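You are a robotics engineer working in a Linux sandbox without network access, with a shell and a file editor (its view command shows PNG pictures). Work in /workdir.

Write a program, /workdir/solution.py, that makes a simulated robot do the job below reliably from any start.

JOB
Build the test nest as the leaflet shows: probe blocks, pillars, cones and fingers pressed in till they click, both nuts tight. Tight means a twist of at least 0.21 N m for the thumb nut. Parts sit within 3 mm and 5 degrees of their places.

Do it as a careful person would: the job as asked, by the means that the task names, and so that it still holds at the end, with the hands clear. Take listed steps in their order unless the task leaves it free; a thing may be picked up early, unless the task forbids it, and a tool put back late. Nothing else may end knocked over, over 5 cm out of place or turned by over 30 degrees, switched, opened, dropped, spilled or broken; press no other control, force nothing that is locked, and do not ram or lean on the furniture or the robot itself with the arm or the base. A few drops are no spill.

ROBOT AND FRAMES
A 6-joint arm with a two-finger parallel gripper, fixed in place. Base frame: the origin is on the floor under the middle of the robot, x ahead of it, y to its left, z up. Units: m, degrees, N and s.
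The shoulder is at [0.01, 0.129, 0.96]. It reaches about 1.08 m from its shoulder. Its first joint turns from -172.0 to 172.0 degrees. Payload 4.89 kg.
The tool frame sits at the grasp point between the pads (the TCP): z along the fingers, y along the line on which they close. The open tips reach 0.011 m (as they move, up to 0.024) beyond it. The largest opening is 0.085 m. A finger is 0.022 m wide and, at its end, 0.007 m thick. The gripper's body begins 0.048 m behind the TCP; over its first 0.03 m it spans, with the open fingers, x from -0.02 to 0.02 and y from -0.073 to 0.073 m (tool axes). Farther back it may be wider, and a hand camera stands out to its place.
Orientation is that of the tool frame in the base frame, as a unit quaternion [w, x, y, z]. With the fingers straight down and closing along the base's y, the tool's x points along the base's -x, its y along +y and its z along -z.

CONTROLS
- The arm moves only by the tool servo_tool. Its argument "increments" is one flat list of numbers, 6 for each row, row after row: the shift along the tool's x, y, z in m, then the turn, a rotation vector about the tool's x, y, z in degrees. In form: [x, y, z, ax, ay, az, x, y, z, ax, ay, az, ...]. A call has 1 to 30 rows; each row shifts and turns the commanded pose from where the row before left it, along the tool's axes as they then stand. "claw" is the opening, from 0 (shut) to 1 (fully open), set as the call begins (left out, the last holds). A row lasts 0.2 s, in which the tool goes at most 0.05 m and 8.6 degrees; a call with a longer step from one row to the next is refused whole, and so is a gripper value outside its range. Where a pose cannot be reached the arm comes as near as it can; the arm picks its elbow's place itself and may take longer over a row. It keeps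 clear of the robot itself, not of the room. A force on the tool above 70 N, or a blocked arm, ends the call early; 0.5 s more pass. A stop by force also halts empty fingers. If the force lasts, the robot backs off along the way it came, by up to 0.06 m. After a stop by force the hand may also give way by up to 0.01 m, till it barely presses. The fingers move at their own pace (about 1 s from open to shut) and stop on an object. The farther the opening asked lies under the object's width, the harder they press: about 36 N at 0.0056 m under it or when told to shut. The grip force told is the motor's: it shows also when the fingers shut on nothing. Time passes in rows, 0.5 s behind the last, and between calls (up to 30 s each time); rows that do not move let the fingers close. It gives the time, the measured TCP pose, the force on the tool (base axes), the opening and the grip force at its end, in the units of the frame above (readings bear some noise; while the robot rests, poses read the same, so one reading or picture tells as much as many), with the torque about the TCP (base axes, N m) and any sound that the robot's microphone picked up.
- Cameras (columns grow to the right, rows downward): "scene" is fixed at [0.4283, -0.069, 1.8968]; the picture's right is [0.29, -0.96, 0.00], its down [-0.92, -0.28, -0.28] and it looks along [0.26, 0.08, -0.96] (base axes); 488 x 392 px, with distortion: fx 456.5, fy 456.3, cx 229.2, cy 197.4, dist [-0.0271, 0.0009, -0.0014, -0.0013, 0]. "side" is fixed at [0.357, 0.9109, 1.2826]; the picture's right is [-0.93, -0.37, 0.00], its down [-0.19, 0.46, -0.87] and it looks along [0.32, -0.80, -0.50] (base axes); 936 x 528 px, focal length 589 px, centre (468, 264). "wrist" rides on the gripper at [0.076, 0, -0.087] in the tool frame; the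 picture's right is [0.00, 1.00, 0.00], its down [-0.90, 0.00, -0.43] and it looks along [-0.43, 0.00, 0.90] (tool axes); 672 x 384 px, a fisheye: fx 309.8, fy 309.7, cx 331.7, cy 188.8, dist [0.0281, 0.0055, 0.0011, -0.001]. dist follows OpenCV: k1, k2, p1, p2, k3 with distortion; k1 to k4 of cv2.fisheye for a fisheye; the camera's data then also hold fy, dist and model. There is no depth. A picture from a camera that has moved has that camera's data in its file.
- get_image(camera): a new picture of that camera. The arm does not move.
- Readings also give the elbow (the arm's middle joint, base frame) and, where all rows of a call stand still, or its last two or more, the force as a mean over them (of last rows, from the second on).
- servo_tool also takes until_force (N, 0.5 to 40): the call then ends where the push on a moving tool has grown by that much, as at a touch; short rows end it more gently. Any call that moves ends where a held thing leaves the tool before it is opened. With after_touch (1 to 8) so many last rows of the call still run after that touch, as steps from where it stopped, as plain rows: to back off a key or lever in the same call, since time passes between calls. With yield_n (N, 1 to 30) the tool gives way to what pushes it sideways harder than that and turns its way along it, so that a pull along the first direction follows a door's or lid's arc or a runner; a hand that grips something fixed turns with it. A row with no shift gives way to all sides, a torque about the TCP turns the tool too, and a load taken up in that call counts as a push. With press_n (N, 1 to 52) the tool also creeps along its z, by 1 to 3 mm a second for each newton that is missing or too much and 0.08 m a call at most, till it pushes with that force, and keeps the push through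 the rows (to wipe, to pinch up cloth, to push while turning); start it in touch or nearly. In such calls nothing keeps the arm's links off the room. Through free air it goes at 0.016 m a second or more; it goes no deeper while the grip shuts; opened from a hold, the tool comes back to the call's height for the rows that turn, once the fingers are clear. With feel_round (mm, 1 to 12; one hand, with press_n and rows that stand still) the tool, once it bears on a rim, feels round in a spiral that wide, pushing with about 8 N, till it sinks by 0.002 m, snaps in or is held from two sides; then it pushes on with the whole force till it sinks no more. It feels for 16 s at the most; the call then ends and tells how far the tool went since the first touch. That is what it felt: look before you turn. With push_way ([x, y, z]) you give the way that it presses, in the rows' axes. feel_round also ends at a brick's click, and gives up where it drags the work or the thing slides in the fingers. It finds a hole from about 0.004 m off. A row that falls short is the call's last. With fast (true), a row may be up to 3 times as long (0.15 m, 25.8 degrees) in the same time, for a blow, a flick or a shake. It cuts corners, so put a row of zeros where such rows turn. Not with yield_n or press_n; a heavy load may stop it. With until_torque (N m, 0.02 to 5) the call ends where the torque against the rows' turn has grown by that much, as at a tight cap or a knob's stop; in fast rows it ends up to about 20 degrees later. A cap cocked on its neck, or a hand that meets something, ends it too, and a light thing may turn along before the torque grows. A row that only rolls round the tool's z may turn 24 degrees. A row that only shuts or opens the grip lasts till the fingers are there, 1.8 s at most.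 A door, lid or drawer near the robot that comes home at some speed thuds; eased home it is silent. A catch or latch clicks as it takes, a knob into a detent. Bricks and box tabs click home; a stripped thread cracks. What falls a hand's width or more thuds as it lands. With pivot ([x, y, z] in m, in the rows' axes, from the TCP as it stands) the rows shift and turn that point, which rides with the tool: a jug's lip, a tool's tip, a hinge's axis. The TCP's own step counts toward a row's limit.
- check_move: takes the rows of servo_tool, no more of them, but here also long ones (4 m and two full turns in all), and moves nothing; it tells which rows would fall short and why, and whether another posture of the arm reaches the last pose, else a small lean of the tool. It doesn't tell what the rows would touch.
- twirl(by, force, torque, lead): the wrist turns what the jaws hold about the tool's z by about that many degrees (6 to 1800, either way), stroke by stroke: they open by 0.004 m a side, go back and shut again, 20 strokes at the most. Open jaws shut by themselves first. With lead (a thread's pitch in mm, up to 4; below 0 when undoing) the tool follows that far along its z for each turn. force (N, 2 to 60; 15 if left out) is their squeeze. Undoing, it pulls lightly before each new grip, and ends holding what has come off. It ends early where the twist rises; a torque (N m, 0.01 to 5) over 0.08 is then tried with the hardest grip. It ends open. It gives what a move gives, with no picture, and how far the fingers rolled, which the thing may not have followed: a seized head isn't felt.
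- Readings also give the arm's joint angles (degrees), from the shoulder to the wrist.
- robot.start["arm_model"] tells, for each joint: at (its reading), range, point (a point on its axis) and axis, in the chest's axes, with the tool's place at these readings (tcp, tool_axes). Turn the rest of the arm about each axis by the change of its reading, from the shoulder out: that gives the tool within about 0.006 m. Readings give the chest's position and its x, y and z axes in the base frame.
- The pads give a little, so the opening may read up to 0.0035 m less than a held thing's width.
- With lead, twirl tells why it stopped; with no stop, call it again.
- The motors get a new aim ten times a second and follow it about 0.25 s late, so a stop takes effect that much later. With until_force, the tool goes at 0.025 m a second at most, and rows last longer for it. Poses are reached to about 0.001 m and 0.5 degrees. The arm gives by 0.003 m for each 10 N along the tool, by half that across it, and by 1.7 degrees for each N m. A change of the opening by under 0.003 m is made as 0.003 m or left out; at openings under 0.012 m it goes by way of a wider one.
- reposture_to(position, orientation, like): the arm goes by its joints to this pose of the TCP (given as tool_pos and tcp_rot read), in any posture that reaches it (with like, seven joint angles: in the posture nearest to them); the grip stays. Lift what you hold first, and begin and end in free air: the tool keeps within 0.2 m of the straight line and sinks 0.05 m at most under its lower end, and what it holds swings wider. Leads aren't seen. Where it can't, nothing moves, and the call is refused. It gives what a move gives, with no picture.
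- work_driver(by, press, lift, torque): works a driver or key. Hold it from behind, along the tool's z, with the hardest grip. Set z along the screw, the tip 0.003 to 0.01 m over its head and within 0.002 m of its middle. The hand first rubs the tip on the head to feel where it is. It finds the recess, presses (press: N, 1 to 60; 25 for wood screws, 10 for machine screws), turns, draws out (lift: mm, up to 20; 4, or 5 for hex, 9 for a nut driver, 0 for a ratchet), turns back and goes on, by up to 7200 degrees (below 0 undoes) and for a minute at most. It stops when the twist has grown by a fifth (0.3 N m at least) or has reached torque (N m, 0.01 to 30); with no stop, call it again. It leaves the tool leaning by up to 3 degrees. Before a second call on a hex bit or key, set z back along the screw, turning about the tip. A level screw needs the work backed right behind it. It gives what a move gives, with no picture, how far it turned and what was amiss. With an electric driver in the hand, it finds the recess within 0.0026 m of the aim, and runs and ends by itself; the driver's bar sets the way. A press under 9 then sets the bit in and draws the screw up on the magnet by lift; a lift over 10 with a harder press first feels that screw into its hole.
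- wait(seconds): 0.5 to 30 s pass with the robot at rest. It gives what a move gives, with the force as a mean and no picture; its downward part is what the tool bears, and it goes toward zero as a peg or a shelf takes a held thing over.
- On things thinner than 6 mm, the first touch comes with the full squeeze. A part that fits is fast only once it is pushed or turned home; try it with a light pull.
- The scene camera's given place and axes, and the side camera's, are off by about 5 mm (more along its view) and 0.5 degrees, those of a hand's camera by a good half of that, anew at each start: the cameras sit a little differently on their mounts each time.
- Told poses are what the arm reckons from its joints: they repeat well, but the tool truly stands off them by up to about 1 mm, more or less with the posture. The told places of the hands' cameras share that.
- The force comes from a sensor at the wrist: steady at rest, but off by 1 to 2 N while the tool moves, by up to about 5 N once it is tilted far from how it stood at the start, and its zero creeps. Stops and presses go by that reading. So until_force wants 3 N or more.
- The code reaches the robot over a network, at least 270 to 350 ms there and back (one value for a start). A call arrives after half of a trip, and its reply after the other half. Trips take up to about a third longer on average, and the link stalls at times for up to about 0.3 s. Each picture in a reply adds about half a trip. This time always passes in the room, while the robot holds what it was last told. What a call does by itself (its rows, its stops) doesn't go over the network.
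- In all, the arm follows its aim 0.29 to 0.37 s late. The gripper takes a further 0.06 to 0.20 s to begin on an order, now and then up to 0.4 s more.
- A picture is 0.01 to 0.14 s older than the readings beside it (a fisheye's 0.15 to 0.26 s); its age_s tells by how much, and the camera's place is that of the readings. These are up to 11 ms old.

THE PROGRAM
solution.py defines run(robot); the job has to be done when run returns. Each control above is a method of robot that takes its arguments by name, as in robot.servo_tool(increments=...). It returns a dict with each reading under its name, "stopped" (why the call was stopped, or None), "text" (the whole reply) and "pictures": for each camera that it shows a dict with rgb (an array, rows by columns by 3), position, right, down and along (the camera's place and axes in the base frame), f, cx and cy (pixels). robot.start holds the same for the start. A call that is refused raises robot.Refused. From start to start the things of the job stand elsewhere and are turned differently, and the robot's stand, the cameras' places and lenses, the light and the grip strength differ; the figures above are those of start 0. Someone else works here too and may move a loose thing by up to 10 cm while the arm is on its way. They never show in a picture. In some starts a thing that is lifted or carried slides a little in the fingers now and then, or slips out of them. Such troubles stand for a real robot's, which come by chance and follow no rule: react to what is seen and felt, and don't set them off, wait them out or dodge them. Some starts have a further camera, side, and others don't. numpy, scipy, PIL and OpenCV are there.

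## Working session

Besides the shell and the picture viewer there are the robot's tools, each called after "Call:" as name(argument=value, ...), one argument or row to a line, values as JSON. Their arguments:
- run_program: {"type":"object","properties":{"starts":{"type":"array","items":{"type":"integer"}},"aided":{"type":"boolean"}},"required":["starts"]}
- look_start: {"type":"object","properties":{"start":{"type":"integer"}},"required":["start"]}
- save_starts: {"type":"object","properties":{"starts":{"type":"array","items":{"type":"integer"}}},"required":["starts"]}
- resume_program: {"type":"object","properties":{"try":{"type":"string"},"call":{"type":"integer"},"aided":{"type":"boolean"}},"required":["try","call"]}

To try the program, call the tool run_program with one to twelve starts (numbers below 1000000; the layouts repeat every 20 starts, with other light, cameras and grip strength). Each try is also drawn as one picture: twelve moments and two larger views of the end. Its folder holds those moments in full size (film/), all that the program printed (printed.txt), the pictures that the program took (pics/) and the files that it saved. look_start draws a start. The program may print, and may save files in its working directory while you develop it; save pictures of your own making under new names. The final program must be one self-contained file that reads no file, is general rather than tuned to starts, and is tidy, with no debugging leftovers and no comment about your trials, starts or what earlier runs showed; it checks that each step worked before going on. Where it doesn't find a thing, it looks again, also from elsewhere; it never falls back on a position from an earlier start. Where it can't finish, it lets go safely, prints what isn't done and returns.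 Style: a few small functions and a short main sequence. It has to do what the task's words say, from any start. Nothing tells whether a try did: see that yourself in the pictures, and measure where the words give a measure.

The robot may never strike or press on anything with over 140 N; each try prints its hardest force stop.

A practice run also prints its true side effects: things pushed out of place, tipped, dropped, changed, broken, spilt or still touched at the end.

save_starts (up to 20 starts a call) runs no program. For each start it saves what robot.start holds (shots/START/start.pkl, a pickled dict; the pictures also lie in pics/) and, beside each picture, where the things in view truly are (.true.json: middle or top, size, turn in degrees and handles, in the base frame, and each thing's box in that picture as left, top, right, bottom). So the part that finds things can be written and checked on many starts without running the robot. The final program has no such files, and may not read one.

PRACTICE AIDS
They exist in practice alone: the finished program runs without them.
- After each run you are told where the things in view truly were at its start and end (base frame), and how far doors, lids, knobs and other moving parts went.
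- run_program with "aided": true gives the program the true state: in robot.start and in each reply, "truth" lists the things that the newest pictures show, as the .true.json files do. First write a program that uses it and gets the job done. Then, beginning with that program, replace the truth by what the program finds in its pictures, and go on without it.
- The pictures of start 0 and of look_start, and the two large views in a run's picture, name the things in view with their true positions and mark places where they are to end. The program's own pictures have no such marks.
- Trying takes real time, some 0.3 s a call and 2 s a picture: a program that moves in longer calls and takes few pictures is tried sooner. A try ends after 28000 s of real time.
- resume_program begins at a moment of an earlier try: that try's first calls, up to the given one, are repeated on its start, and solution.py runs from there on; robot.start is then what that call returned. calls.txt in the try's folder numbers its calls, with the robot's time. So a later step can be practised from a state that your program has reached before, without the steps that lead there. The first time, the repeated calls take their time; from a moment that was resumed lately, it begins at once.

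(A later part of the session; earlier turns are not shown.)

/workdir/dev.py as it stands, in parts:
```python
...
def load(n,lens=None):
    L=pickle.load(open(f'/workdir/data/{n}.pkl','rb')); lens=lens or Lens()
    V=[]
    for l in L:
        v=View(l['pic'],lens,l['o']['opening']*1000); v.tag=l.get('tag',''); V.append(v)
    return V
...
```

```bash
cd /workdir; python lg.py 017_start41 10 10 -v | cut -c1-260 | sed -n 1,30p; python lg.py 017_start51 -1 9 -q | cut -c1-200 | grep -v truth | head -120; ls runs/017_start51 | grep -v '^[pr][0-9]'
```

```text
== 017_start41
STEP 10 cone c556 t1282 real1955 cpu110
 - c557 t1284 n3 {claw: 0.0} p[619.3 40.6 863.7] F[-0.9, 0.1, 0.1] M[0.0, -0.13, -0.02] o0.0 
 . c558 t1289 n16 p[623.9 519.4 814.8] F[-0.6, -0.2, 1.5] M[-0.03, -0.07, 0.0] o0.0
 - c560 t1291 n4 p[693.6 534.1 815.1] F[-0.5, -0.3, 0.4] M[0.04, -0.06, -0.01] o0.0 
 inspect p128 cone [649.9 572.1 745.8] tilt91 yaw44 sc0.65 -> cone [650.6 572. 746. ] tilt90 yaw44 sc0.78
 truth guide cone [ -99.5 -231.1 16. ] tilt 90 size [0.012, 0.012, 0.026]
 move cone set_down goal [ 8.7 -0. 6. ] up0.0 w12 worth0.83 short0.0 spread5 pick tilt0 cam-0.0 slant0 at [646.9 568.6 764.3]
 - c562 t1296 n3 {claw: (19.0)} p[694.4 533.3 815. ] F[-1.0, -0.5, 0.5] M[0.06, -0.12, -0.03] o18.8 
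 . c563 t1299 n9 p[646.5 568.4 796.1] F[-0.8, -0.2, 0.6] M[0.06, -0.1, -0.02] o18.8
 - c564 t1302 n11 {until_force: 5} p[646.6 568.6 765. ] F[-0.8, -0.4, 1.1] M[0.08, -0.12, 0.01] o18.8
 - c565 t1304 n3 {claw: 0.0} p[646.6 568.6 765.1] F[-0.8, -0.4, 1.0] M[0.07, -0.13, 0.01] o11.6 
 . c566 t1305 n1 p[646.3 568.5 785.1] F[-1.1, -0.3, 0.0] M[0.07, -0.15, -0.01] o11.6
 - c567 t1309 n16 {until_force: 5} p[646.1 568.3 765. ] F[-1.2, -0.5, 1.5] M[0.09, -0.2, 0.01] o11.6 r 10: TOUCH 
 - c568 t1311 n3 {claw: (19.0)} p[646.1 568.3 765. ] F[-1.3, -0.7, 1.3] M[0.12, -0.18, 0.02] o19.6 
 . c569 t1312 n3 p[646.5 568.7 824.8] F[-0.8, 0.0, 0.1] M[0.02, -0.12, -0.03] o19.6
 - c570 t1315 n3 {claw: 0.0} p[646.5 568.8 825. ] F[-0.8, 0.0, 0.4] M[0.01, -0.1, -0.02] o0.0 
Trying again: no free way leads there.
 - c571 t1317 n3 {claw: 0.0} p[646.5 568.8 825. ] F[-0.7, -0.2, -0.2] M[0.06, -0.1, -0.02] o0.0 
Trying again: no free way leads there.
 - c572 t1319 n3 {claw: 0.0} p[646.5 568.8 825. ] F[-0.9, 0.1, 0.4] M[0.0, -0.14, -0.02] o0.0 
Trying again: no free way leads there.
 - c573 t1320 n3 {claw: 0.0} p[646.5 568.8 825. ] F[-0.7, 0.0, 0.1] M[0.01, -0.1, -0.02] o0.0 
Trying again: no free way leads there.
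 - c574 t1322 n3 {claw: 0.0} p[646.5 568.8 825. ] F[-0.7, -0.2, 0.4] M[0.04, -0.1, -0.01] o0.0 
Trying again: no free way leads there.
 - c575 t1324 n3 {claw: 0.0} p[646.5 568.8 825. ] F[-0.8, -0.3, 0.1] M[0.05, -0.12, -0.02] o0.0 
Trying again: no free way leads there.
 - c576 t1326 n3 {claw: 0.0} p[646.5 568.8 825. ] F[-0.9, -0.3, 0.2] M[0.06, -0.12, -0.02] o0.0 
Trying again: no free way leads there.
== 017_start51
STEP 9 cone c373 t890 real1380 cpu95
 inspect p96 cone [950. 224.5 745.5] tilt94 yaw64 sc0.59 -> cone [950.9 225. 746. ] tilt90 yaw67 sc0.71
 move cone set_down goal [0. 5. 6.] up0.0 w12 worth0.83 short0.0 spread5 pick tilt0 cam-0.0 slant0 at [949. 220.4 764.3]
 aim p97 held [-0.1 -0.2 0.1 0. -0. 0. ] sc0.63>0.57 T [754.2 210.8 779.5]
 inspect p99 cone [749.4 210.7 761. ] tilt90 yaw180 sc1.00 -> cone [749.4 211.7 761.3] tilt90 yaw179 sc0.94
 move cone set_down goal [-25. -40. 0.] up1.0 w12 worth0.07 short3.3 spread5 pick tilt20 cam-0.3 slant70 at [743.7 211.9 781.9]
 aim p100 held [-0.1 2.2 -0.2 -0.1 -0. -0. ] sc0.17>0.37 T [713.3 257.2 770.2]
 inspect p102 cone [714.4 235.8 765. ] tilt0 yaw-0 sc1.00 -> cone [713.2 237.6 765. ] tilt0 yaw-1 sc0.93
 move cone press_in goal [-69. 30. 8.] up1.0 w12 worth0.54 short0.0 spread5 pick tilt0 cam0.0 slant0 at [713.2 237.6 781.3]
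 aim p103 held [-0.6 -0. -1.9 -0. -0. 0. ] sc0.00>0.16 T [835. -0.1 820.2]
STEP 10 cone c422 t1003 real1549 cpu104
 inspect p105 cone [925.1 -33.4 747.3] tilt93 yaw-126 sc0.54 -> cone [928.7 -29.6 745.8] tilt90 yaw52 sc0.77
 move cone set_down goal [ 8.7 -0. 6. ] up0.0 w12 worth0.83 short0.0 spread5 pick tilt5 cam0.1 slant5 at [926.7 -32.3 765. ]
 aim p106 held [-0.2 0.8 0.2 0. -0. 0. ] sc0.51>0.62 T [751.4 207.3 780.8]
 inspect p108 cone [749.4 210.7 761. ] tilt90 yaw120 sc1.00 -> cone [749.7 212.1 761. ] tilt90 yaw119 sc0.94
 move cone set_down goal [-25. -40. 0.] up1.0 w12 worth0.06 short3.3 spread5 pick tilt20 cam-0.3 slant70 at [746.9 217.1 781.7]
 aim p109 held [ 0.3 2.9 -0.4 -0.2 0. 0. ] sc0.01>0.49 T [710.8 257.2 771.2]
 inspect p111 cone [714.4 235.8 765. ] tilt0 yaw15 sc1.00 -> cone [714.4 237.3 765. ] tilt0 yaw14 sc0.92
 move cone press_in goal [ 40. -61.5 8. ] up1.0 w12 worth0.54 short0.0 spread5 pick tilt0 cam-0.0 slant0 at [714.4 237.3 781.3]
 aim p112 held [-0.2 -0.4 -1.1 -0. 0. 0. ] sc0.14>0.27 T [ 743. -109.3 820.4]
STEP 11 cone c473 t1121 real1731 cpu111
 inspect p114 cone [1055.2 -309.6 746.1] tilt90 yaw-106 sc0.52 -> None (cone [ 892.8 -199.1 746. ] tilt90 yaw42 sc0.31)
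 inspect p116 cone [619.5 154.6 744.4] tilt89 yaw-79 sc0.44 -> None (cone [515.5 118.2 746. ] tilt90 yaw-79 sc0.35)
 inspect p120 cone [881.9 565.5 746. ] tilt90 yaw-9 sc0.55 -> None (cone [826.8 703.9 746. ] tilt90 yaw-169 sc0.48)
 inspect p120 cone [981.1 609.3 744.9] tilt90 yaw-3 sc0.32 -> None (cone [826.8 703.9 746. ] tilt90 yaw-169 sc0.48)
 inspect p122 cone [799.3 599. 748.6] tilt93 yaw168 sc0.31 -> None (cone [800.3 599. 746. ] tilt90 yaw-7 sc0.30)
 survey p140 mount [ 3.6 -2.7 -2.8 0.3 0.1 0. ]
 base [804.5 -69.2 750.5] tilt0 yaw-90 sc0.77
 holder [754.4 210.7 747.5] tilt0 yaw-90 sc0.85
 leaflet [1059. -94.2 871.4] tilt0 yaw-96 sc0.92
 red block [822.6 -29.2 771.5] tilt0 yaw-0 sc1.00
 yellow block [ 826.5 -103.2 771.5] tilt0 yaw90 sc1.00
 blue block [776.5 -69.1 771.5] tilt0 yaw90 sc1.00
 pillar [862.6 8.8 773.5] tilt0 yaw-30 sc1.00
 pillar [ 862.4 -147.2 773.5] tilt0 yaw165 sc1.00
 pillar [746.6 8.9 773.5] tilt0 yaw-0 sc1.00
 pillar [ 746.4 -147.1 773.5] tilt0 yaw180 sc1.00
 carrier plate [804.5 -69.2 790. ] tilt0 yaw-90 sc1.00
 cone [866.1 -29.2 804. ] tilt0 yaw-0 sc1.00
 cone [834.6 -0.2 804. ] tilt0 yaw-15 sc1.00
 cone [ 743. -109.1 804. ] tilt0 yaw-45 sc1.00
 board [ 828.4 -285.2 756.5] tilt1 yaw-73 sc0.82
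 press bar [672.8 -74.5 761. ] tilt1 yaw91 sc0.81
 thumb nut [ 970.9 -413.4 746.1] tilt2 yaw0 sc0.85
 thumb nut [ 661. -554.3 752.9] tilt0 yaw-0 sc0.74
 finger [859.3 182.8 812.1] tilt0 yaw-1 sc0.94
 finger [859.2 238.7 812.7] tilt1 yaw-0 sc0.93
 sleeve [ 792.1 -524.5 760. ] tilt2 yaw-0 sc0.89
 sleeve [ 894.1 -596.2 759.9] tilt1 yaw1 sc0.63
 hints [(finger, 0.33), (sleeve, 0.5), (sleeve, 0.4), (sleeve, 0.35), (sleeve, 0.3), (cone, 0.28)]
 inspect p142 cone [865.1 -29. 802.3] tilt90 yaw-0 sc0.28 -> None (cone [865.5 -28.8 803.7] tilt0 yaw1 sc0.90)
 survey p160 mount [ 3.6 -2.7 -2.8 0.3 0.1 0. ]
 base [804.5 -69.2 750.5] tilt0 yaw-90 sc0.77
 holder [754.4 210.7 747.5] tilt0 yaw-90 sc0.85
 leaflet [1059. -94.2 871.4] tilt0 yaw-96 sc0.92
 red block [822.6 -29.2 771.5] tilt0 yaw-0 sc1.00
 yellow block [ 826.5 -103.2 771.5] tilt0 yaw90 sc1.00
 blue block [776.5 -69.1 771.5] tilt0 yaw90 sc1.00
 pillar [862.6 8.8 773.5] tilt0 yaw-30 sc1.00
 pillar [ 862.4 -147.2 773.5] tilt0 yaw165 sc1.00
 pillar [746.6 8.9 773.5] tilt0 yaw-0 sc1.00
 pillar [ 746.4 -147.1 773.5] tilt0 yaw180 sc1.00
 carrier plate [804.5 -69.2 790. ] tilt0 yaw-90 sc1.00
 cone [866.1 -29.2 804. ] tilt0 yaw-0 sc1.00
 cone [834.6 -0.2 804. ] tilt0 yaw-15 sc1.00
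 cone [ 743. -109.1 804. ] tilt0 yaw-45 sc1.00
 board [ 829. -285. 755.9] tilt2 yaw-73 sc0.83
 press bar [673. -74.8 761.2] tilt5 yaw-89 sc0.78
 thumb nut [ 665. -555.9 746.7] tilt6 yaw1 sc0.84
 thumb nut [ 968.8 -412.5 750.1] tilt7 yaw1 sc0.84
 finger [859.3 182.8 812.1] tilt2 yaw0 sc0.82
 finger [859.3 238.9 812.5] tilt1 yaw-0 sc0.81
 sleeve [ 792.7 -523.8 759.2] tilt2 yaw-0 sc0.65
 sleeve [ 894.5 -596.9 759.6] tilt0 yaw-0 sc0.57
 cone [835.6 704.5 745.8] tilt88 yaw176 sc0.56
 hints [(finger, 0.33), (sleeve, 0.42), (sleeve, 0.38), (sleeve, 0.38), (sleeve, 0.34), (cone, 0.35), (cone, 0.33), (cone, 0.31), (cone, 0.29)]
 inspect p164 cone [615.1 702. 752.2] tilt90 yaw-180 sc0.49 -> None (cone [556.1 577.5 746. ] tilt90 yaw-77 sc0.54)
 inspect p164 cone [835.6 704.5 745.8] tilt88 yaw176 sc0.56 -> None (cone [556.1 577.5 746. ] tilt90 yaw-77 sc0.54)
 inspect p168 cone [832.3 705.1 746.1] tilt90 yaw-165 sc0.59 -> None (cone [1006.5 610.9 746. ] tilt90 yaw173 sc0.45)
 inspect p168 cone [1049.9 580.3 752. ] tilt90 yaw-166 sc0.35 -> None (cone [1006.5 610.9 746. ] tilt90 yaw173 sc0.45)
 inspect p170 cone [ 713.4 -718.2 742.3] tilt93 yaw65 sc0.33 -> None (cone [ 719.7 -728.4 746. ] tilt90 yaw-106 sc0.28)
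 inspect p174 cone [ 571.6 -384.3 759.7] tilt90 yaw1 sc0.50 -> None (cone [ 522. -324.2 754.7] tilt90 yaw75 sc0.31)
 inspect p174 cone [ 693.5 -424.8 745.1] tilt90 yaw-180 sc0.31 -> None (cone [ 522. -324.2 754.7] tilt90 yaw75 sc0.31)
 inspect p176 cone [789.8 36.3 809. ] tilt91 yaw-178 sc0.29 -> None (cone [738.8 -18.1 800. ] tilt90 yaw82 sc0.54)
 survey p194 mount [ 3.6 -2.7 -2.8 0.3 0.1 0. ]
 base [804.5 -69.2 750.5] tilt0 yaw-90 sc0.77
 holder [754.4 210.7 747.5] tilt0 yaw-90 sc0.85
 leaflet [1059. -94.2 871.4] tilt0 yaw-96 sc0.92
 red block [822.6 -29.2 771.5] tilt0 yaw-0 sc1.00
 yellow block [ 826.5 -103.2 771.5] tilt0 yaw90 sc1.00
 blue block [776.5 -69.1 771.5] tilt0 yaw90 sc1.00
 pillar [862.6 8.8 773.5] tilt0 yaw-30 sc1.00
 pillar [ 862.4 -147.2 773.5] tilt0 yaw165 sc1.00
 pillar [746.6 8.9 773.5] tilt0 yaw-0 sc1.00
 pillar [ 746.4 -147.1 773.5] tilt0 yaw180 sc1.00
 carrier plate [804.5 -69.2 790. ] tilt0 yaw-90 sc1.00
 cone [866.1 -29.2 804. ] tilt0 yaw-0 sc1.00
 cone [834.6 -0.2 804. ] tilt0 yaw-15 sc1.00
 cone [ 743. -109.1 804. ] tilt0 yaw-45 sc1.00
 board [ 828. -285. 757.2] tilt1 yaw-72 sc0.81
 press bar [673. -74.5 761.8] tilt3 yaw-89 sc0.80
 thumb nut [ 971.8 -413.3 747.5] tilt15 yaw2 sc0.81
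 thumb nut [ 665. -556.1 745.9] tilt1 yaw1 sc0.80
 finger [859.3 182.7 812.5] tilt1 yaw-0 sc0.86
 finger [859.2 239. 812.4] tilt2 yaw1 sc0.84
 sleeve [ 792.2 -524.5 759.4] tilt1 yaw0 sc0.88
 sleeve [ 894.1 -596.4 759.2] tilt1 yaw0 sc0.63
 cone [ 611.8 -714.5 753. ] tilt90 yaw-59 sc0.59
 hints [(press bar, 0.36), (finger, 0.26), (sleeve, 0.49), (sleeve, 0.43), (sleeve, 0.42), (sleeve, 0.39), (cone, 0.33), (cone, 0.31), (cone, 0.31), (cone, 0.3)]
 inspect p196 cone [ 611.8 -714.5 753. ] tilt90 yaw-59 sc0.59 -> None (cone [ 649.4 -698.8 757.7] tilt90 yaw-169 sc0.27)
 inspect p200 cone [970.9 704.6 745.9] tilt90 yaw3 sc0.58 -> cone [971.3 704.4 746. ] tilt90 yaw11 sc0.50
 inspect p200 cone [1039. 591.9 744.6] tilt90 yaw-167 sc0.33 -> cone [971.3 704.4 746. ] tilt90 yaw11 sc0.50
 track base [-1.5 3.1 0. -0. -0. 0.1]
 inspect p204 cone [722.9 -91.9 781. ] tilt90 yaw139 sc0.53 -> None (cone [865.6 -28.7 804. ] tilt0 yaw-1 sc0.62)
 inspect p204 cone [ 811. -195.2 757.3] tilt92 yaw16 sc0.31 -> None (cone [865.6 -28.7 804. ] tilt0 yaw-1 sc0.62)
 inspect p206 cone [805.7 588.1 748.5] tilt91 yaw-164 sc0.31 -> None (cone [915.9 607.4 746. ] tilt90 yaw168 sc0.31)
 inspect p208 cone [ 948.6 -717.9 745.2] tilt88 yaw-163 sc0.30 -> None (cone [ 995.3 -716.2 746. ] tilt90 yaw-20 sc0.30)
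Stopped: no cone can be taken. Not fitted: cone, board, sleeve, sleeve, press bar, thumb nut, thumb nut, finger, finger.
END step 11 t1621 real2414 cpu231 end
calls.txt
endtruth.pkl
film
film.png
out.txt
pics
printed.txt
solution.py
state0.pkl
state1.pkl
state10.pkl
state11.pkl
state2.pkl
state3.pkl
state4.pkl
state5.pkl
state6.pkl
state7.pkl
state8.pkl
state9.pkl
```

```bash
cd /workdir; head -60 runs/017_start51/out.txt | grep -v '^   [.-]' | cut -c1-150 | head -5; grep -n -m1 -A32 'survey p' runs/017_start51/out.txt | grep -i 'cone\|hints' | cut -c1-300; ls shots | tr '\n' ' '; python - <<'EOF'
import json,glob
for s in (11,31,51):
    for f in glob.glob(f'/workdir/shots/{s}/**/*.true.json',recursive=True):
        d=json.load(open(f)); L=d if isinstance(d,list) else d.get('things',d)
        print(f,[(x['name'],x.get('centre')) for x in L if 'cone' in x['name']])
EOF
grep -n 'cone' runs/017_start51/out.txt | grep 'inspect' | head -5 | cut -c1-200
```

```text
  survey p26 mount [ 3.6 -2.7 -2.8  0.3  0.1  0. ] 
    base [804.5 -69.2 750.5] tilt0 yaw-90 sc0.77 
    holder [754.4 210.7 747.5] tilt0 yaw-90 sc0.85 
    leaflet [1059.   -94.2  871.4] tilt0 yaw-96 sc0.92 
    carrier plate [ 637.6 -330.7  759.1] tilt0 yaw-72 sc0.73 
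49-    cone [602.1 164.7 745.1] tilt93 yaw-99 sc0.67 
50-    cone [585.5 253.1 746.1] tilt90 yaw-171 sc0.67 
51-    cone [950.  224.5 745.5] tilt94 yaw64 sc0.59 
52-    cone [925.1 -33.4 747.3] tilt93 yaw-126 sc0.54 
53-    hints [('pillar', 0.49), ('pillar', 0.44), ('pillar', 0.36), ('pillar', 0.32), ('sleeve', 0.46), ('sleeve', 0.44), ('sleeve', 0.42), ('sleeve', 0.42), ('cone', 0.52), ('cone', 0.44), ('cone', 0.32), ('cone', 0.31)]
0 1 10 11 12 13 14 15 16 17 18 19 2 3 4 5 6 7 8 9 /workdir/shots/11/pics/000_wrist.true.json [('guide cone', [0.588, 0.253, 0.746]), ('guide cone', [0.604, 0.167, 0.746]), ('guide cone', [0.95, 0.222, 0.746])]
/workdir/shots/11/pics/000_side.true.json [('guide cone', [0.588, 0.253, 0.746]), ('guide cone', [0.604, 0.167, 0.746]), ('guide cone', [0.95, 0.222, 0.746])]
/workdir/shots/11/pics/000_scene.true.json [('guide cone', [0.588, 0.253, 0.746]), ('guide cone', [0.604, 0.167, 0.746]), ('guide cone', [0.95, 0.222, 0.746])]
357:  inspect p85 cone [602.9 164.7 745.8] tilt90 yaw-97 sc0.89 -> None (cone [752.1 324.1 758.8] tilt90 yaw-16 sc0.30)
361:  inspect p87 cone [585.5 253.1 746.1] tilt90 yaw-171 sc0.67 -> cone [585.  253.3 745.6] tilt90 yaw-172 sc0.83 
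379:  inspect p90 cone [749.4 210.7 761. ] tilt90 yaw180 sc1.00 -> cone [748.4 211.5 761.2] tilt90 yaw180 sc0.92 
397:  inspect p93 cone [714.4 235.8 765. ] tilt0 yaw-0 sc1.00 -> cone [714.1 237.4 765. ] tilt0 yaw-1 sc0.93 
416:  inspect p96 cone [950.  224.5 745.5] tilt94 yaw64 sc0.59 -> cone [950.9 225.  746. ] tilt90 yaw67 sc0.71 
```

View /workdir/runs/017_start51/film.png

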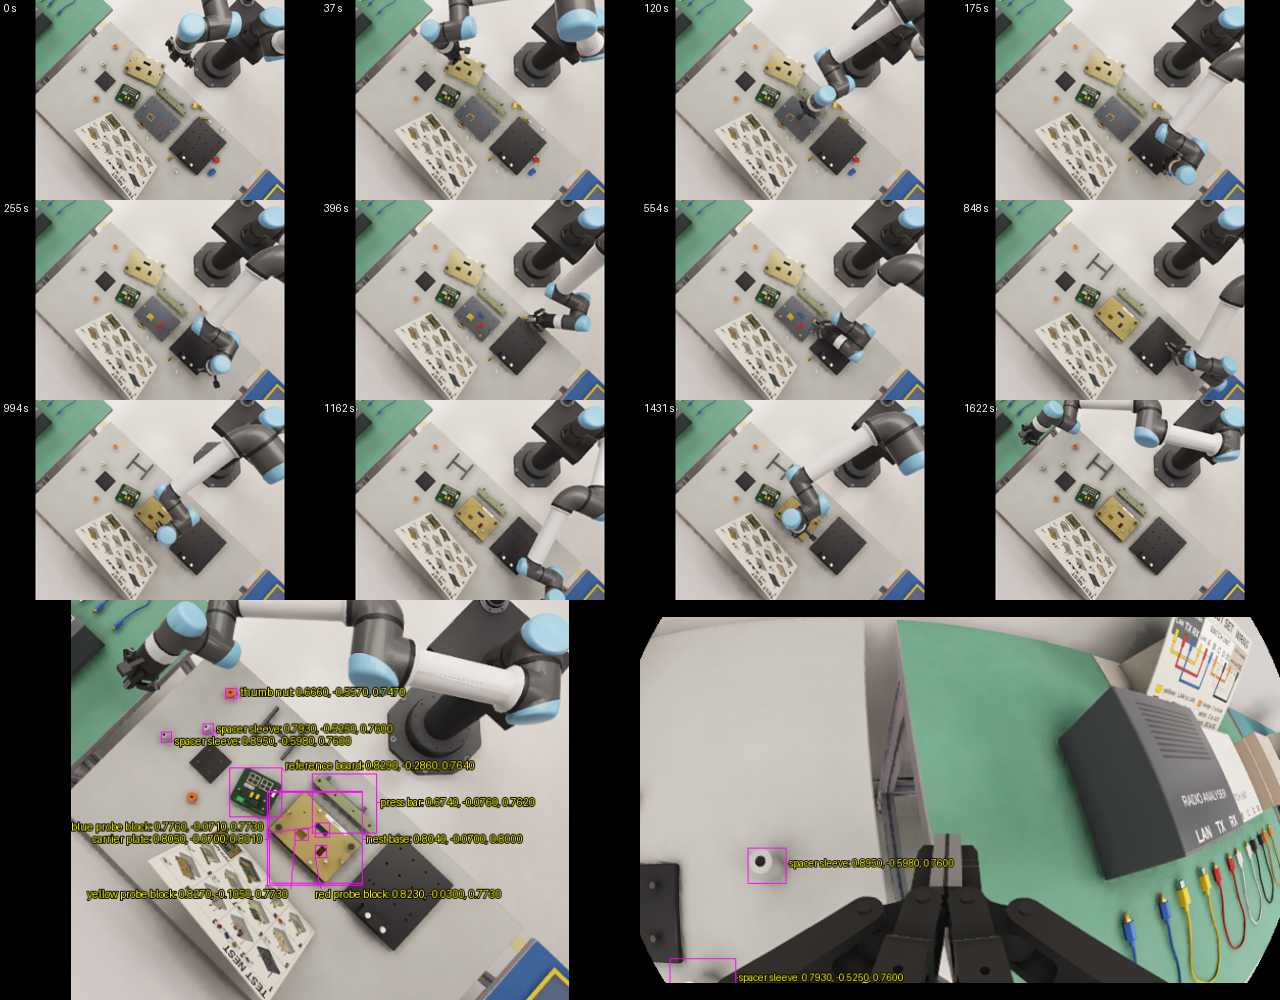

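```bash
cd /workdir; sed -n 55,360p runs/017_start51/out.txt | grep -v '^   [.-]\|truth' | cut -c1-190; python - <<'EOF'
import pickle,glob,numpy as np
for n in range(27,87):
    try: d=pickle.load(open(f'/workdir/runs/017_start51/p{n}.pkl','rb'))
    except: continue
    c=[(t[2][:3,3].round(0),round(t[3],2)) for t in d['state']['things'] if t[0]=='cone' and abs(t[2][1,3]-165)<30]
    print(n,c,d['tool'][:3,3].round(0)) if abs(d['tool'][0,3]-600)<120 and abs(d['tool'][1,3]-165)<150 else None
EOF
```

```text
  inspect p28 red block [739.2 344.1 749.5] tilt93 yaw51 sc0.94 -> red block [740.3 343.9 750. ] tilt90 yaw50 sc0.91 
  move red block set_down goal [-75.  30.   0.] up1.0  w32 worth0.80 short0.0 spread5 pick tilt30 cam-0.5 slant60 at [751.3 357.  768. ]
  aim p29 held [-0.   1.5  0.3  0.   0.  -0. ] sc0.54>0.85 T [784.5 303.1 782. ]
  inspect p31 red block [784.4 285.7 765.5] tilt0 yaw-0 sc1.00 -> red block [784.3 286.6 765.7] tilt0 yaw0 sc0.94 
  move red block press_in goal [-40.  18.  -0.] up1.0  w32 worth1.00 short0.0 spread5 pick tilt0 cam0.0 slant0 at [784.3 287.1 780.7]
  aim p32 held [ 0.   0.3  0.3  0.   0.  -0. ] sc0.68>0.68 T [822.7 -28.1 787.1]
STEP 1 yellow block c87 t199 real372 cpu34
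  inspect p34 yellow block [595.1  38.  750.7] tilt87 yaw122 sc1.09 -> yellow block [595.6  37.6 751.7] tilt90 yaw122 sc0.91 
  move yellow block press_in goal [34. 22. -0.] up1.0  w32 worth0.86 short0.0 spread5 pick tilt40 cam-0.6 slant50 at [588.   49.5 768.6]
  aim p35 held [ 0.   1.  -0.4 -0.2 -0.  -0. ] sc0.70>0.81 T [ 809.8 -103.2  785.9]
STEP 2 blue block c104 t241 real432 cpu36
  inspect p37 blue block [810.8 373.7 746.6] tilt84 yaw80 sc0.91 -> blue block [810.9 372.6 748.9] tilt90 yaw81 sc0.92 
  move blue block set_down goal [9.1 0.2 9. ] up0.0  w46 worth1.00 short0.0 spread5 pick tilt0 cam-0.0 slant0 at [810.9 372.6 761.6]
  aim p38 held [-0.  -0.5  0.8  0.   0.   0. ] sc0.76>0.75 T [749.5 210.7 777.3]
  inspect p40 blue block [749.4 210.7 764. ] tilt90 yaw120 sc1.00 -> blue block [749.2 211.2 764.2] tilt90 yaw120 sc0.95 
  move blue block press_in goal [ -0. -28.   0.] up1.0  w46 worth0.86 short0.0 spread5 pick tilt50 cam0.8 slant40 at [741.1 225.2 777.8]
  aim p41 held [ 0.  -0.7 -1.8  0.   0.  -0. ] sc0.24>0.59 T [762.1 -69.1 788.2]
  aim p42 held [ 0.  -1.2 -2.   0.1  0.  -0. ] sc0.22>0.62 T [762.1 -69.1 788.2]
STEP 3 pillar c141 t329 real562 cpu40
  inspect p44 pillar [578.5  75.7 746.9] tilt90 yaw-125 sc0.78 -> pillar [578.5  76.  747. ] tilt90 yaw-124 sc0.75 
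  move pillar press_in goal [-78.  58.   0.] up1.0  w14 worth0.81 short0.0 spread5 pick tilt60 cam0.9 slant30 at [569.5  62.9 761.9]
  aim p45 held [-0.   0.1  0.9 -0.1 -0.   0. ] sc0.35>0.47 T [869.6  22.  789.3]
STEP 4 pillar c157 t374 real633 cpu45
  inspect p47 pillar [610.2 135.  746.9] tilt90 yaw-53 sc0.83 -> pillar [609.8 136.4 746.9] tilt90 yaw-53 sc0.74 
  move pillar set_down goal [39.2  1.2  7. ] up-0.0  w14 worth-0.17 short0.0 spread1 pick tilt40 cam0.6 slant40 at [597.8 152.4 767.6]
  inspect p51 pillar [592.6 140.4 747. ] tilt90 yaw-53 sc0.80 -> pillar [592.9 140.3 746.6] tilt90 yaw-51 sc0.80 
  inspect p51 pillar [626.3 139.2 763. ] tilt93 yaw-60 sc0.74 -> pillar [592.9 140.3 746.6] tilt90 yaw-51 sc0.80 
Trying again: the arm was stopped on its way: stopped in row 4: the held thing left the tool; the commanded pose is now the measured one.
  inspect p53 pillar [592.9 140.3 746.6] tilt90 yaw-51 sc0.80 -> pillar [592.5 140.  747. ] tilt90 yaw-53 sc0.81 
  move pillar press_in goal [78. 58.  0.] up1.0  w14 worth0.73 short0.0 spread3 pick tilt30 cam-0.5 slant60 at [599.4 131.  766.6]
  aim p54 held [ 0.3 -2.8 -0.9 -0.3 -0.   0. ] sc0.15>0.69 T [ 858.2 -170.   785.5]
STEP 5 pillar c195 t466 real755 cpu55
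  inspect p56 pillar [ 904.2 -114.   745.7] tilt85 yaw-101 sc0.64 -> pillar [ 905.1 -114.3  746.8] tilt90 yaw-99 sc0.80 
  move pillar set_down goal [39.2  1.2  7. ] up0.0  w34 worth0.67 short0.0 spread5 pick tilt0 cam0.0 slant0 at [ 905.9 -109.6  762.9]
  aim p57 held [ 0.1  0.2 -0.   0.  -0.  -0. ] sc0.68>0.75 T [752.1 164.6 778.8]
  inspect p59 pillar [749.4 160.7 762. ] tilt90 yaw-120 sc1.00 -> pillar [747.5 163.7 762. ] tilt90 yaw-122 sc0.85 
  move pillar press_in goal [-78. -58.  -0.] up1.0  w14 worth0.84 short0.0 spread5 pick tilt30 cam-0.5 slant60 at [741.5 154.1 781.6]
  aim p60 held [ 0.   1.7 -0.  -0.1  0.  -0. ] sc0.31>0.68 T [747.2  29.5 786.1]
STEP 6 pillar c229 t557 real888 cpu59
  inspect p62 pillar [923.5 146.4 744. ] tilt94 yaw-2 sc0.54 -> pillar [923.3 145.6 746.9] tilt90 yaw-7 sc0.79 
  move pillar set_down goal [10.8  1.2  7. ] up0.0  w14 worth1.00 short0.0 spread5 pick tilt0 cam-0.0 slant0 at [923.3 145.6 764.3]
Trying again: the fingers shut to 0.0 mm on the pillar.
  inspect p66 pillar [661.3 702.4 753.9] tilt168 yaw84 sc0.66 -> None (pillar [880.5 702.  752.5] tilt180 yaw66 sc0.50)
  inspect p66 pillar [898.1 686.9 761. ] tilt90 yaw1 sc0.49 -> None (pillar [880.5 702.  752.5] tilt180 yaw66 sc0.50)
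  inspect p68 pillar [604.3 703.2 760. ] tilt6 yaw-1 sc0.44 -> None (pillar [610.  702.5 747. ] tilt90 yaw179 sc0.52)
  inspect p70 pillar [774.8 -79.5 766.2] tilt89 yaw-90 sc0.36 -> None (pillar [812.2 -32.9 780.5] tilt0 yaw-0 sc0.30)
  inspect p74 pillar [979.4  66.3 746.7] tilt90 yaw82 sc0.85 -> pillar [978.5  66.3 746.9] tilt90 yaw86 sc0.85 
  inspect p74 pillar [ 834.8 -109.3  763.8] tilt98 yaw-92 sc0.32 -> pillar [978.5  66.3 746.9] tilt90 yaw86 sc0.85 
  move pillar set_down goal [10.8  1.2  7. ] up0.0  w34 worth0.66 short0.0 spread5 pick tilt5 cam-0.1 slant5 at [976.6  61.7 764. ]
  aim p75 held [-0.1 -0.  -0.  -0.  -0.   0. ] sc0.68>0.68 T [751.2 206.4 779.7]
  inspect p77 pillar [749.4 210.7 762. ] tilt90 yaw120 sc1.00 -> pillar [757.1 216.2 761.9] tilt90 yaw120 sc0.85 
  move pillar press_in goal [ 78. -58.   0.] up1.0  w14 worth0.84 short0.0 spread5 pick tilt30 cam-0.5 slant60 at [751.5 226.  781.5]
  aim p78 held [-0.  -0.3 -1.2 -0.5 -0.  -0. ] sc0.73>0.71 T [ 746.7 -167.8  785.2]
STEP 7 carrier plate c299 t724 real1111 cpu81
  inspect p80 carrier plate [ 637.6 -330.7  759.1] tilt0 yaw-72 sc0.73 -> carrier plate [ 637.7 -330.8  758.8] tilt0 yaw-72 sc0.77 
  move carrier plate lower_on goal [-0.  0. 25.] up1.0  w37 worth1.00 short4.5 spread5 pick tilt0 cam-0.0 slant0 at [ 586.2 -347.9  778.5]
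  aim p81 held [ 0.4  0.1  0.6  0.  -0.2 -0. ] sc0.64>0.71 T [750.3 -69.4 810.3]
  inspect p83 carrier plate [804.5 -69.2 790. ] tilt0 yaw-90 sc1.00 -> carrier plate [803.7 -69.8 789.3] tilt0 yaw-90 sc0.68 
STEP 8 cone c320 t770 real1175 cpu84
  inspect p85 cone [602.9 164.7 745.8] tilt90 yaw-97 sc0.89 -> None (cone [752.1 324.1 758.8] tilt90 yaw-16 sc0.30)
34 [(array([604., 175., 746.]), 0.67)] [650.  19. 820.]
40 [(array([604., 175., 746.]), 0.67)] [703. 246. 834.]
43 [(array([604., 175., 746.]), 0.67)] [629.  47. 817.]
44 [(array([604., 175., 746.]), 0.67)] [621. 116. 816.]
46 [(array([604., 175., 746.]), 0.67)] [644.  88. 816.]
47 [(array([604., 175., 746.]), 0.67)] [665. 154. 816.]
48 [(array([604., 175., 746.]), 0.89)] [650. 192. 832.]
49 [(array([604., 175., 746.]), 0.89)] [583. 177. 832.]
50 [(array([604., 175., 746.]), 0.89)] [615. 193. 817.]
51 [(array([604., 175., 746.]), 0.89)] [548. 178. 817.]
52 [(array([604., 175., 746.]), 0.89)] [617. 193. 815.]
53 [(array([604., 175., 746.]), 0.89)] [548. 178. 816.]
84 [(array([604., 175., 746.]), 0.89)] [639. 120. 816.]
85 [(array([604., 175., 746.]), 0.89)] [657. 186. 815.]
86 [] [628. 213. 815.]
```

```bash
cd /workdir; python lg.py 017_start51 4 4 -v | cut -c1-200 | head -60; cat show.py | head -30; python show.py 017_start51 47 49 53 54 84 85
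```

```text
== 017_start51
STEP 4 pillar c157 t374 real633 cpu45
 - c158 t376 n3 {claw: 0.0} p[870.8 21.5 832.7] F[0.7, 1.5, -0.3] M[-0.28, 0.17, -0.04] o0.0 
 . c159 t381 n20 p[644.3 88. 815.9] F[-0.6, -0.3, 0.7] M[0.04, -0.13, -0.04] o0.0
 - c161 t384 n4 p[664.7 154.3 816.1] F[-0.4, -0.2, 0.2] M[0.03, -0.1, -0.05] o0.0 
 inspect p47 pillar [610.2 135. 746.9] tilt90 yaw-53 sc0.83 -> pillar [609.8 136.4 746.9] tilt90 yaw-53 sc0.74
 truth support pillar [-2.3 -0.4 0.1] tilt 90 size [0.014, 0.014, 0.034]
 move pillar set_down goal [39.2 1.2 7. ] up-0.0 w14 worth-0.17 short0.0 spread1 pick tilt40 cam0.6 slant40 at [597.8 152.4 767.6]
 - c163 t390 n3 {claw: (18.5)} p[664.6 154.2 816.1] F[-0.4, -0.3, 0.3] M[0.05, -0.09, -0.05] o18.8 
 . c164 t396 n24 p[597.8 151.7 800.1] F[0.2, 1.1, 0.7] M[-0.15, 0.19, -0.06] o18.8
 - c165 t399 n11 {until_force: 5} p[598.2 152.2 768.2] F[0.1, 1.1, 0.7] M[-0.15, 0.17, -0.06] o18.8
 - c166 t401 n3 {claw: 0.0} p[598.1 152.2 768.2] F[0.2, 0.9, 0.8] M[-0.12, 0.19, -0.06] o14.0 
 . c167 t402 n1 p[598. 151.9 787.6] F[0.4, 0.9, -0.2] M[-0.18, 0.18, -0.09] o14.0
 - c168 t405 n17 p[616.8 155.2 813.2] F[0.4, 0.8, 0.2] M[-0.16, 0.17, -0.07] o0.0 r 4: the held thing left the tool 
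 - c169 t406 n3 {claw: 0.0} p[616.9 155.1 813.2] F[0.3, 0.9, 0.4] M[-0.16, 0.17, -0.07] o0.0 | heard: thud, thud, thud
 - c170 t409 n6 p[650. 192.3 832.1] F[0.2, 0.6, 0.0] M[-0.11, 0.08, -0.02] o0.0 
 - c172 t411 n4 p[582.6 176.9 831.8] F[0.6, 0.5, 0.2] M[-0.1, 0.15, -0.03] o0.0 
 - c174 t416 n3 {claw: 0.0} p[582.6 176.9 831.7] F[0.5, 0.6, -0.1] M[-0.12, 0.14, -0.01] o0.0 
 - c175 t418 n3 p[615. 193.1 816.8] F[0.2, 0.4, 0.3] M[-0.08, 0.08, -0.01] o0.0 
 - c177 t420 n4 p[548. 177.7 816.6] F[0.4, 0.8, -0.1] M[-0.14, 0.13, -0.04] o0.0 
 inspect p51 pillar [592.6 140.4 747. ] tilt90 yaw-53 sc0.80 -> pillar [592.9 140.3 746.6] tilt90 yaw-51 sc0.80
 truth support pillar [-2.2 -0.1 0.4] tilt 90 size [0.014, 0.014, 0.034]
 inspect p51 pillar [626.3 139.2 763. ] tilt93 yaw-60 sc0.74 -> pillar [592.9 140.3 746.6] tilt90 yaw-51 sc0.80
 truth support pillar [-2.2 -0.1 0.4] tilt 90 size [0.014, 0.014, 0.034]
Trying again: the arm was stopped on its way: r 4: the held thing left the tool.
 - c179 t422 n3 {claw: 0.0} p[548.1 177.7 816.6] F[0.4, 1.0, 0.0] M[-0.17, 0.11, -0.03] o0.0 
 - c180 t425 n4 p[616.9 193.3 814.6] F[-0.1, 0.7, 0.0] M[-0.15, 0.04, 0.0] o0.0 
 - c182 t427 n4 p[548.2 177.6 816.2] F[0.3, 0.6, -0.1] M[-0.12, 0.1, -0.02] o0.0 
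 inspect p53 pillar [592.9 140.3 746.6] tilt90 yaw-51 sc0.80 -> pillar [592.5 140. 747. ] tilt90 yaw-53 sc0.81
 truth support pillar [-1.9 0. 0. ] tilt 90 size [0.014, 0.014, 0.034]
 move pillar press_in goal [78. 58. 0.] up1.0 w14 worth0.73 short0.0 spread3 pick tilt30 cam-0.5 slant60 at [599.4 131. 766.6]
 - c184 t430 n3 {claw: (21.0)} p[548.3 177.6 816.1] F[0.6, 0.6, 0.1] M[-0.12, 0.15, -0.04] o20.8 
 . c185 t434 n10 p[599.2 130.3 798.6] F[-2.0, -1.0, 1.0] M[0.11, -0.38, -0.2] o20.8
 - c186 t437 n11 {until_force: 5} p[599. 131.2 767.5] F[-1.6, -1.0, 1.0] M[0.11, -0.31, -0.16] o20.8
 - c187 t439 n3 {claw: 0.0} p[599. 131.2 767.5] F[-1.7, -1.2, 1.0] M[0.13, -0.33, -0.18] o14.0 
 . c188 t440 n2 p[598.9 131.1 787. ] F[-2.0, -0.8, 0.4] M[0.1, -0.34, -0.19] o14.0
 . c189 t448 n30 p[783.5 -83.9 896.1] F[-3.3, -1.5, 1.4] M[0.03, -0.42, -0.42] o14.0
 . c190 t452 n19 p[ 856.5 -169.3 808.4] F[-3.9, -2.3, 2.0] M[-0.05, -0.34, -0.44] o14.0
 aim p54 held [ 0.3 -2.8 -0.9 -0.3 -0. 0. ] sc0.15>0.69 T [ 858.2 -170. 785.5]
 truth support pillar [-0.5 0.2 1.3] tilt 0 size [0.014, 0.014, 0.034]
 . c192 t454 n1 p[ 857.9 -170.6 798.6] F[-4.1, -2.3, 1.9] M[-0.02, -0.37, -0.46] o14.0
 - c193 t462 n2 {press_n: 25, feel_round: 4} p[ 859.3 -168.6 783.3] F[-3.8, -2.6, 4.6] M[-0.08, -0.38, -0.51] o14.0 r 2: SANK | went: [0.0013, 0.0022, -0.0099] | heard: snap | r 2: SANK
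 - c194 t464 n3 {claw: (21.0)} p[ 859. -168.5 783.2] F[-5.5, -1.9, 5.5] M[0.04, -0.35, -0.48] o20.4 
 . c195 t466 n2 p[ 859.8 -169. 827.5] F[-4.6, -2.4, 1.9] M[0.01, -0.38, -0.54] o20.8
END step 11 t1621 real2414 cpu231 end
"""show.py RUN p1 p2 ...  [h=half]: crops round the result of each picture"""
exec(open('/workdir/dev.py').read())
ims=[];run=sys.argv[1];half=90;size=450;cols=3
for a in sys.argv[2:]:
    if a[0]=='h': half=int(a[1:]); continue
    if a[0]=='s': size=int(a[1:]); continue
    if a[0]=='c': cols=int(a[1:]); continue
    if '_' in a: run=a; continue
    i=int(a); v=runview(run,i)
    try: R=result(run,i)
    except IndexError:
        try: R=result(run,i+1)
        except IndexError: R=[]
    if half==0:
        im=draw(v,[(t.marks,t.pose) for t in R],text=a); im[v.free==0]=im[v.free==0]*.8+(40,0,0); ims.append(im)
    else: ims.append(draw(v,[(t.marks,t.pose) for t in R],R[0].middle if R else placed(v.pose,(0,-24,173)),half,size,run[-4:]+' '+a))
sheet(ims,min(cols,len(ims)))
```

```bash
cd /workdir; timeout 300 python show.py 017_start51 47 49 53 85 h0 c2; ls -la v/a.jpg; python lg.py 017_start51 5 7 -v | grep -i 'thud\|HIT\|left' | cut -c1-200
```

```text
-rw-r--r-- 1 agent agent 81243 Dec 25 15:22 v/a.jpg
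```

View /workdir/v/a.jpg

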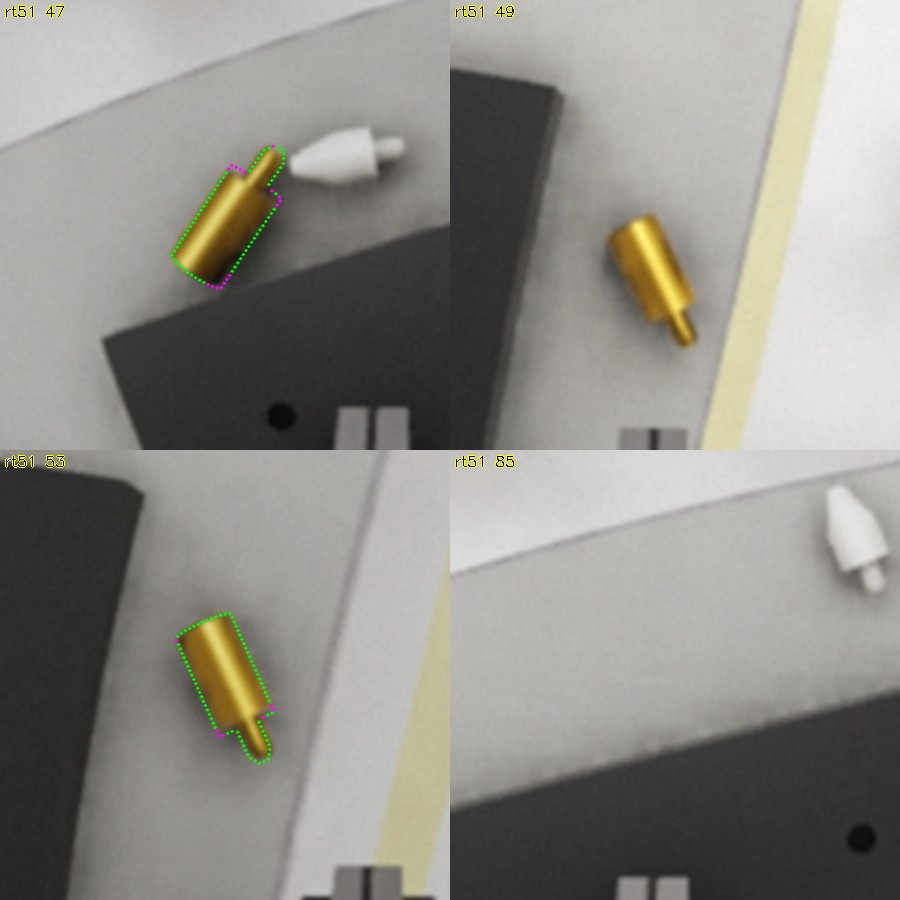

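```bash
cd /workdir; cat dev.py | head -70; tail -5 runs/017_start41/calls.txt | cut -c1-300
```

```text
import pickle,json,glob,sys,time
exec(''.join(open(f).read() for f in sorted(glob.glob('/workdir/src/[a-y]_*.py'))))
np.set_printoptions(precision=2,suppress=True,linewidth=220)
TRUTH=json.load(open('/workdir/data/truth.json'))
def load(n,lens=None):
    L=pickle.load(open(f'/workdir/data/{n}.pkl','rb')); lens=lens or Lens()
    V=[]
    for l in L:
        v=View(l['pic'],lens,l['o']['opening']*1000); v.tag=l.get('tag',''); V.append(v)
    return V
def truth(n,name): return [t for t in TRUTH[str(n)] if name in t['name']]
def draw(view,items,centre=None,half=60,size=360,text=''):
    if centre is None: im=view.rgb.copy(); s=1; o=np.zeros(2)
    else:
        c=view.pixels(np.array(centre)).round().astype(int); o=c-half; s=size/(2*half)
        c=np.clip(c,-50,720)
        im=np.pad(view.rgb,((500,500),(500,500),(0,0)))[c[1]-half+500:c[1]+half+500,c[0]-half+500:c[0]+half+500]
        im=cv2.resize(im,(size,size),interpolation=cv2.INTER_CUBIC)
    for marks,T in items:
        for sh,(P,uv,n) in outline(marks,T,view).items():
            e=edge_strength(view,sh,uv,n)
            for p,k in zip((uv-o+.5)*s-.5,e): cv2.circle(im,tuple((p*16).astype(int)),16,(0,255,0) if k>.5 else (255,0,255),-1,cv2.LINE_AA,4)
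    cv2.putText(im,text,(4,16),0,.5,(255,255,0),2);cv2.putText(im,text,(4,16),0,.5,(0,0,0),1)
    return im
def sheet(ims,cols,out='/workdir/v/a.jpg'):
    ims=list(ims)
    while len(ims)%cols: ims.append(ims[0]*0)
    cv2.imwrite(out,np.vstack([np.hstack(ims[i:i+cols]) for i in range(0,len(ims),cols)])[:,:,::-1],[1,90])
MOUNTS=pickle.load(open('/workdir/data/mounts.pkl','rb'))
def loadc(n): return load(n,Lens(MOUNTS[n]))
def closeups(V,name): return [(v,1000*np.array(eval(v.tag[v.tag.index('['):]))) for v in V if name in v.tag and '[' in v.tag]
def patch(view,T,w,h,res):
    u=(np.arange(int(w/res))+.5)*res-w/2; v=h/2-(np.arange(int(h/res))+.5)*res
    P=placed(T,np.stack(np.broadcast_arrays(u[None],v[:,None],0),-1))
    return cv2.remap(view.rgb,np.float32(view.pixels(P)),None,cv2.INTER_CUBIC)
def grid(im,res,step=5):
    im=np.ascontiguousarray(im); h,w=im.shape[:2]
    for i in range(-60,61):
        for j in range(-60,61):
            x,y=int(w/2+i*step/res),int(h/2-j*step/res)
            if 0<=x<w and 0<=y<h: cv2.circle(im,(x,y),2 if i==0 or j==0 else 1,(255,0,255),-1)
    return im
KINDS={k.name:k for k in (HOLDER,BASE,CARRIER,BOARD,LEAFLET,BAR,RED,BLUE,YELLOW,NUT,PILLAR,SLEEVE,FINGER,CONE)}
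def loadk(n): return [Thing(KINDS[a],KINDS[a].stances[i].marks,T,s) for a,i,T,s in pickle.load(open(f'/workdir/data/k{n}.pkl','rb'))]
def loads(n):
    V=loadc(n); S=[v for v in V if v.tag=='survey']
    t=np.median([np.percentile(v.rgb[40:230,100:570],70,axis=(0,1)) for v in S],0); V[0].lens.tint=t/t.mean()
    return V,S
def topview(S,things,g=None,step=1.1):
    im,P=mosaic(S,g or Ground([t for t in things if t.kind.large and t.kind is not LEAFLET]),8,step); im=np.ascontiguousarray(np.clip(im[::-1,::-1]*190,0,255).astype(np.uint8))
    for t in things:
        for s in t.kind.solids:
            c=placed(t.pose,s); uv=np.c_[P[0,-1,1]-c[:,1],P[-1,0,0]-c[:,0]]/step
            cv2.polylines(im,[cv2.convexHull(np.int32(uv*16))],True,(255,0,255),1,cv2.LINE_AA,4)
        cv2.putText(im,'%s%.0f'%(t.kind.name[:2],t.score*100),tuple(np.int32(uv.max(0))),0,.45,(200,0,0),1,cv2.LINE_AA)
    return im
def des(L): return [Thing(KINDS[a],KINDS[a].stances[i].marks,T,s,se) for a,i,T,s,se in L]
def runview(run,i,lens=None):
    d=pickle.load(open(glob.glob(f'/workdir/runs/{run}*/p{i}.pkl')[0],'rb')); v=View.__new__(View)
    v.rgb,v.told,v.focal,v.middle,v.bend,v.shades=d['rgb'],d['told'],d['focal'],d['middle'],d['bend'],{}
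    v.free=np.unpackbits(d['free']).reshape(v.rgb.shape[:2]); v.lens=lens or Lens(d['state']['mount'],d['state']['tint'])
    v.things=des(d['state']['things']); v.tool=d['tool']; v.opening=d['opening']; v.held=d['held'] and des(d['held'])[0]
    return v
def result(run,i): return des(pickle.load(open(glob.glob(f'/workdir/runs/{run}*/r{i}.pkl')[0],'rb')))
def runscan(run,first=1,lens=None):
    lens=lens or Lens(); S=[runview(run,i,lens) for i in range(first,first+18)]
    t=np.median([np.percentile(v.rgb[40:230,100:570],70,axis=(0,1)) for v in S],0); lens.tint=t/t.mean(); return S
def D(t): return 'None' if t is None else '%s %s tilt%.0f sc%.2f' % (t.kind.name, np.round(t.middle,1), angle(t.pose[:3, 2], Z), t.score)
583 1340.5 s servo_tool
584 1342.5 s servo_tool
585 1344.4 s servo_tool
586 1346.6 s servo_tool
587 1347.0 s get_image
```

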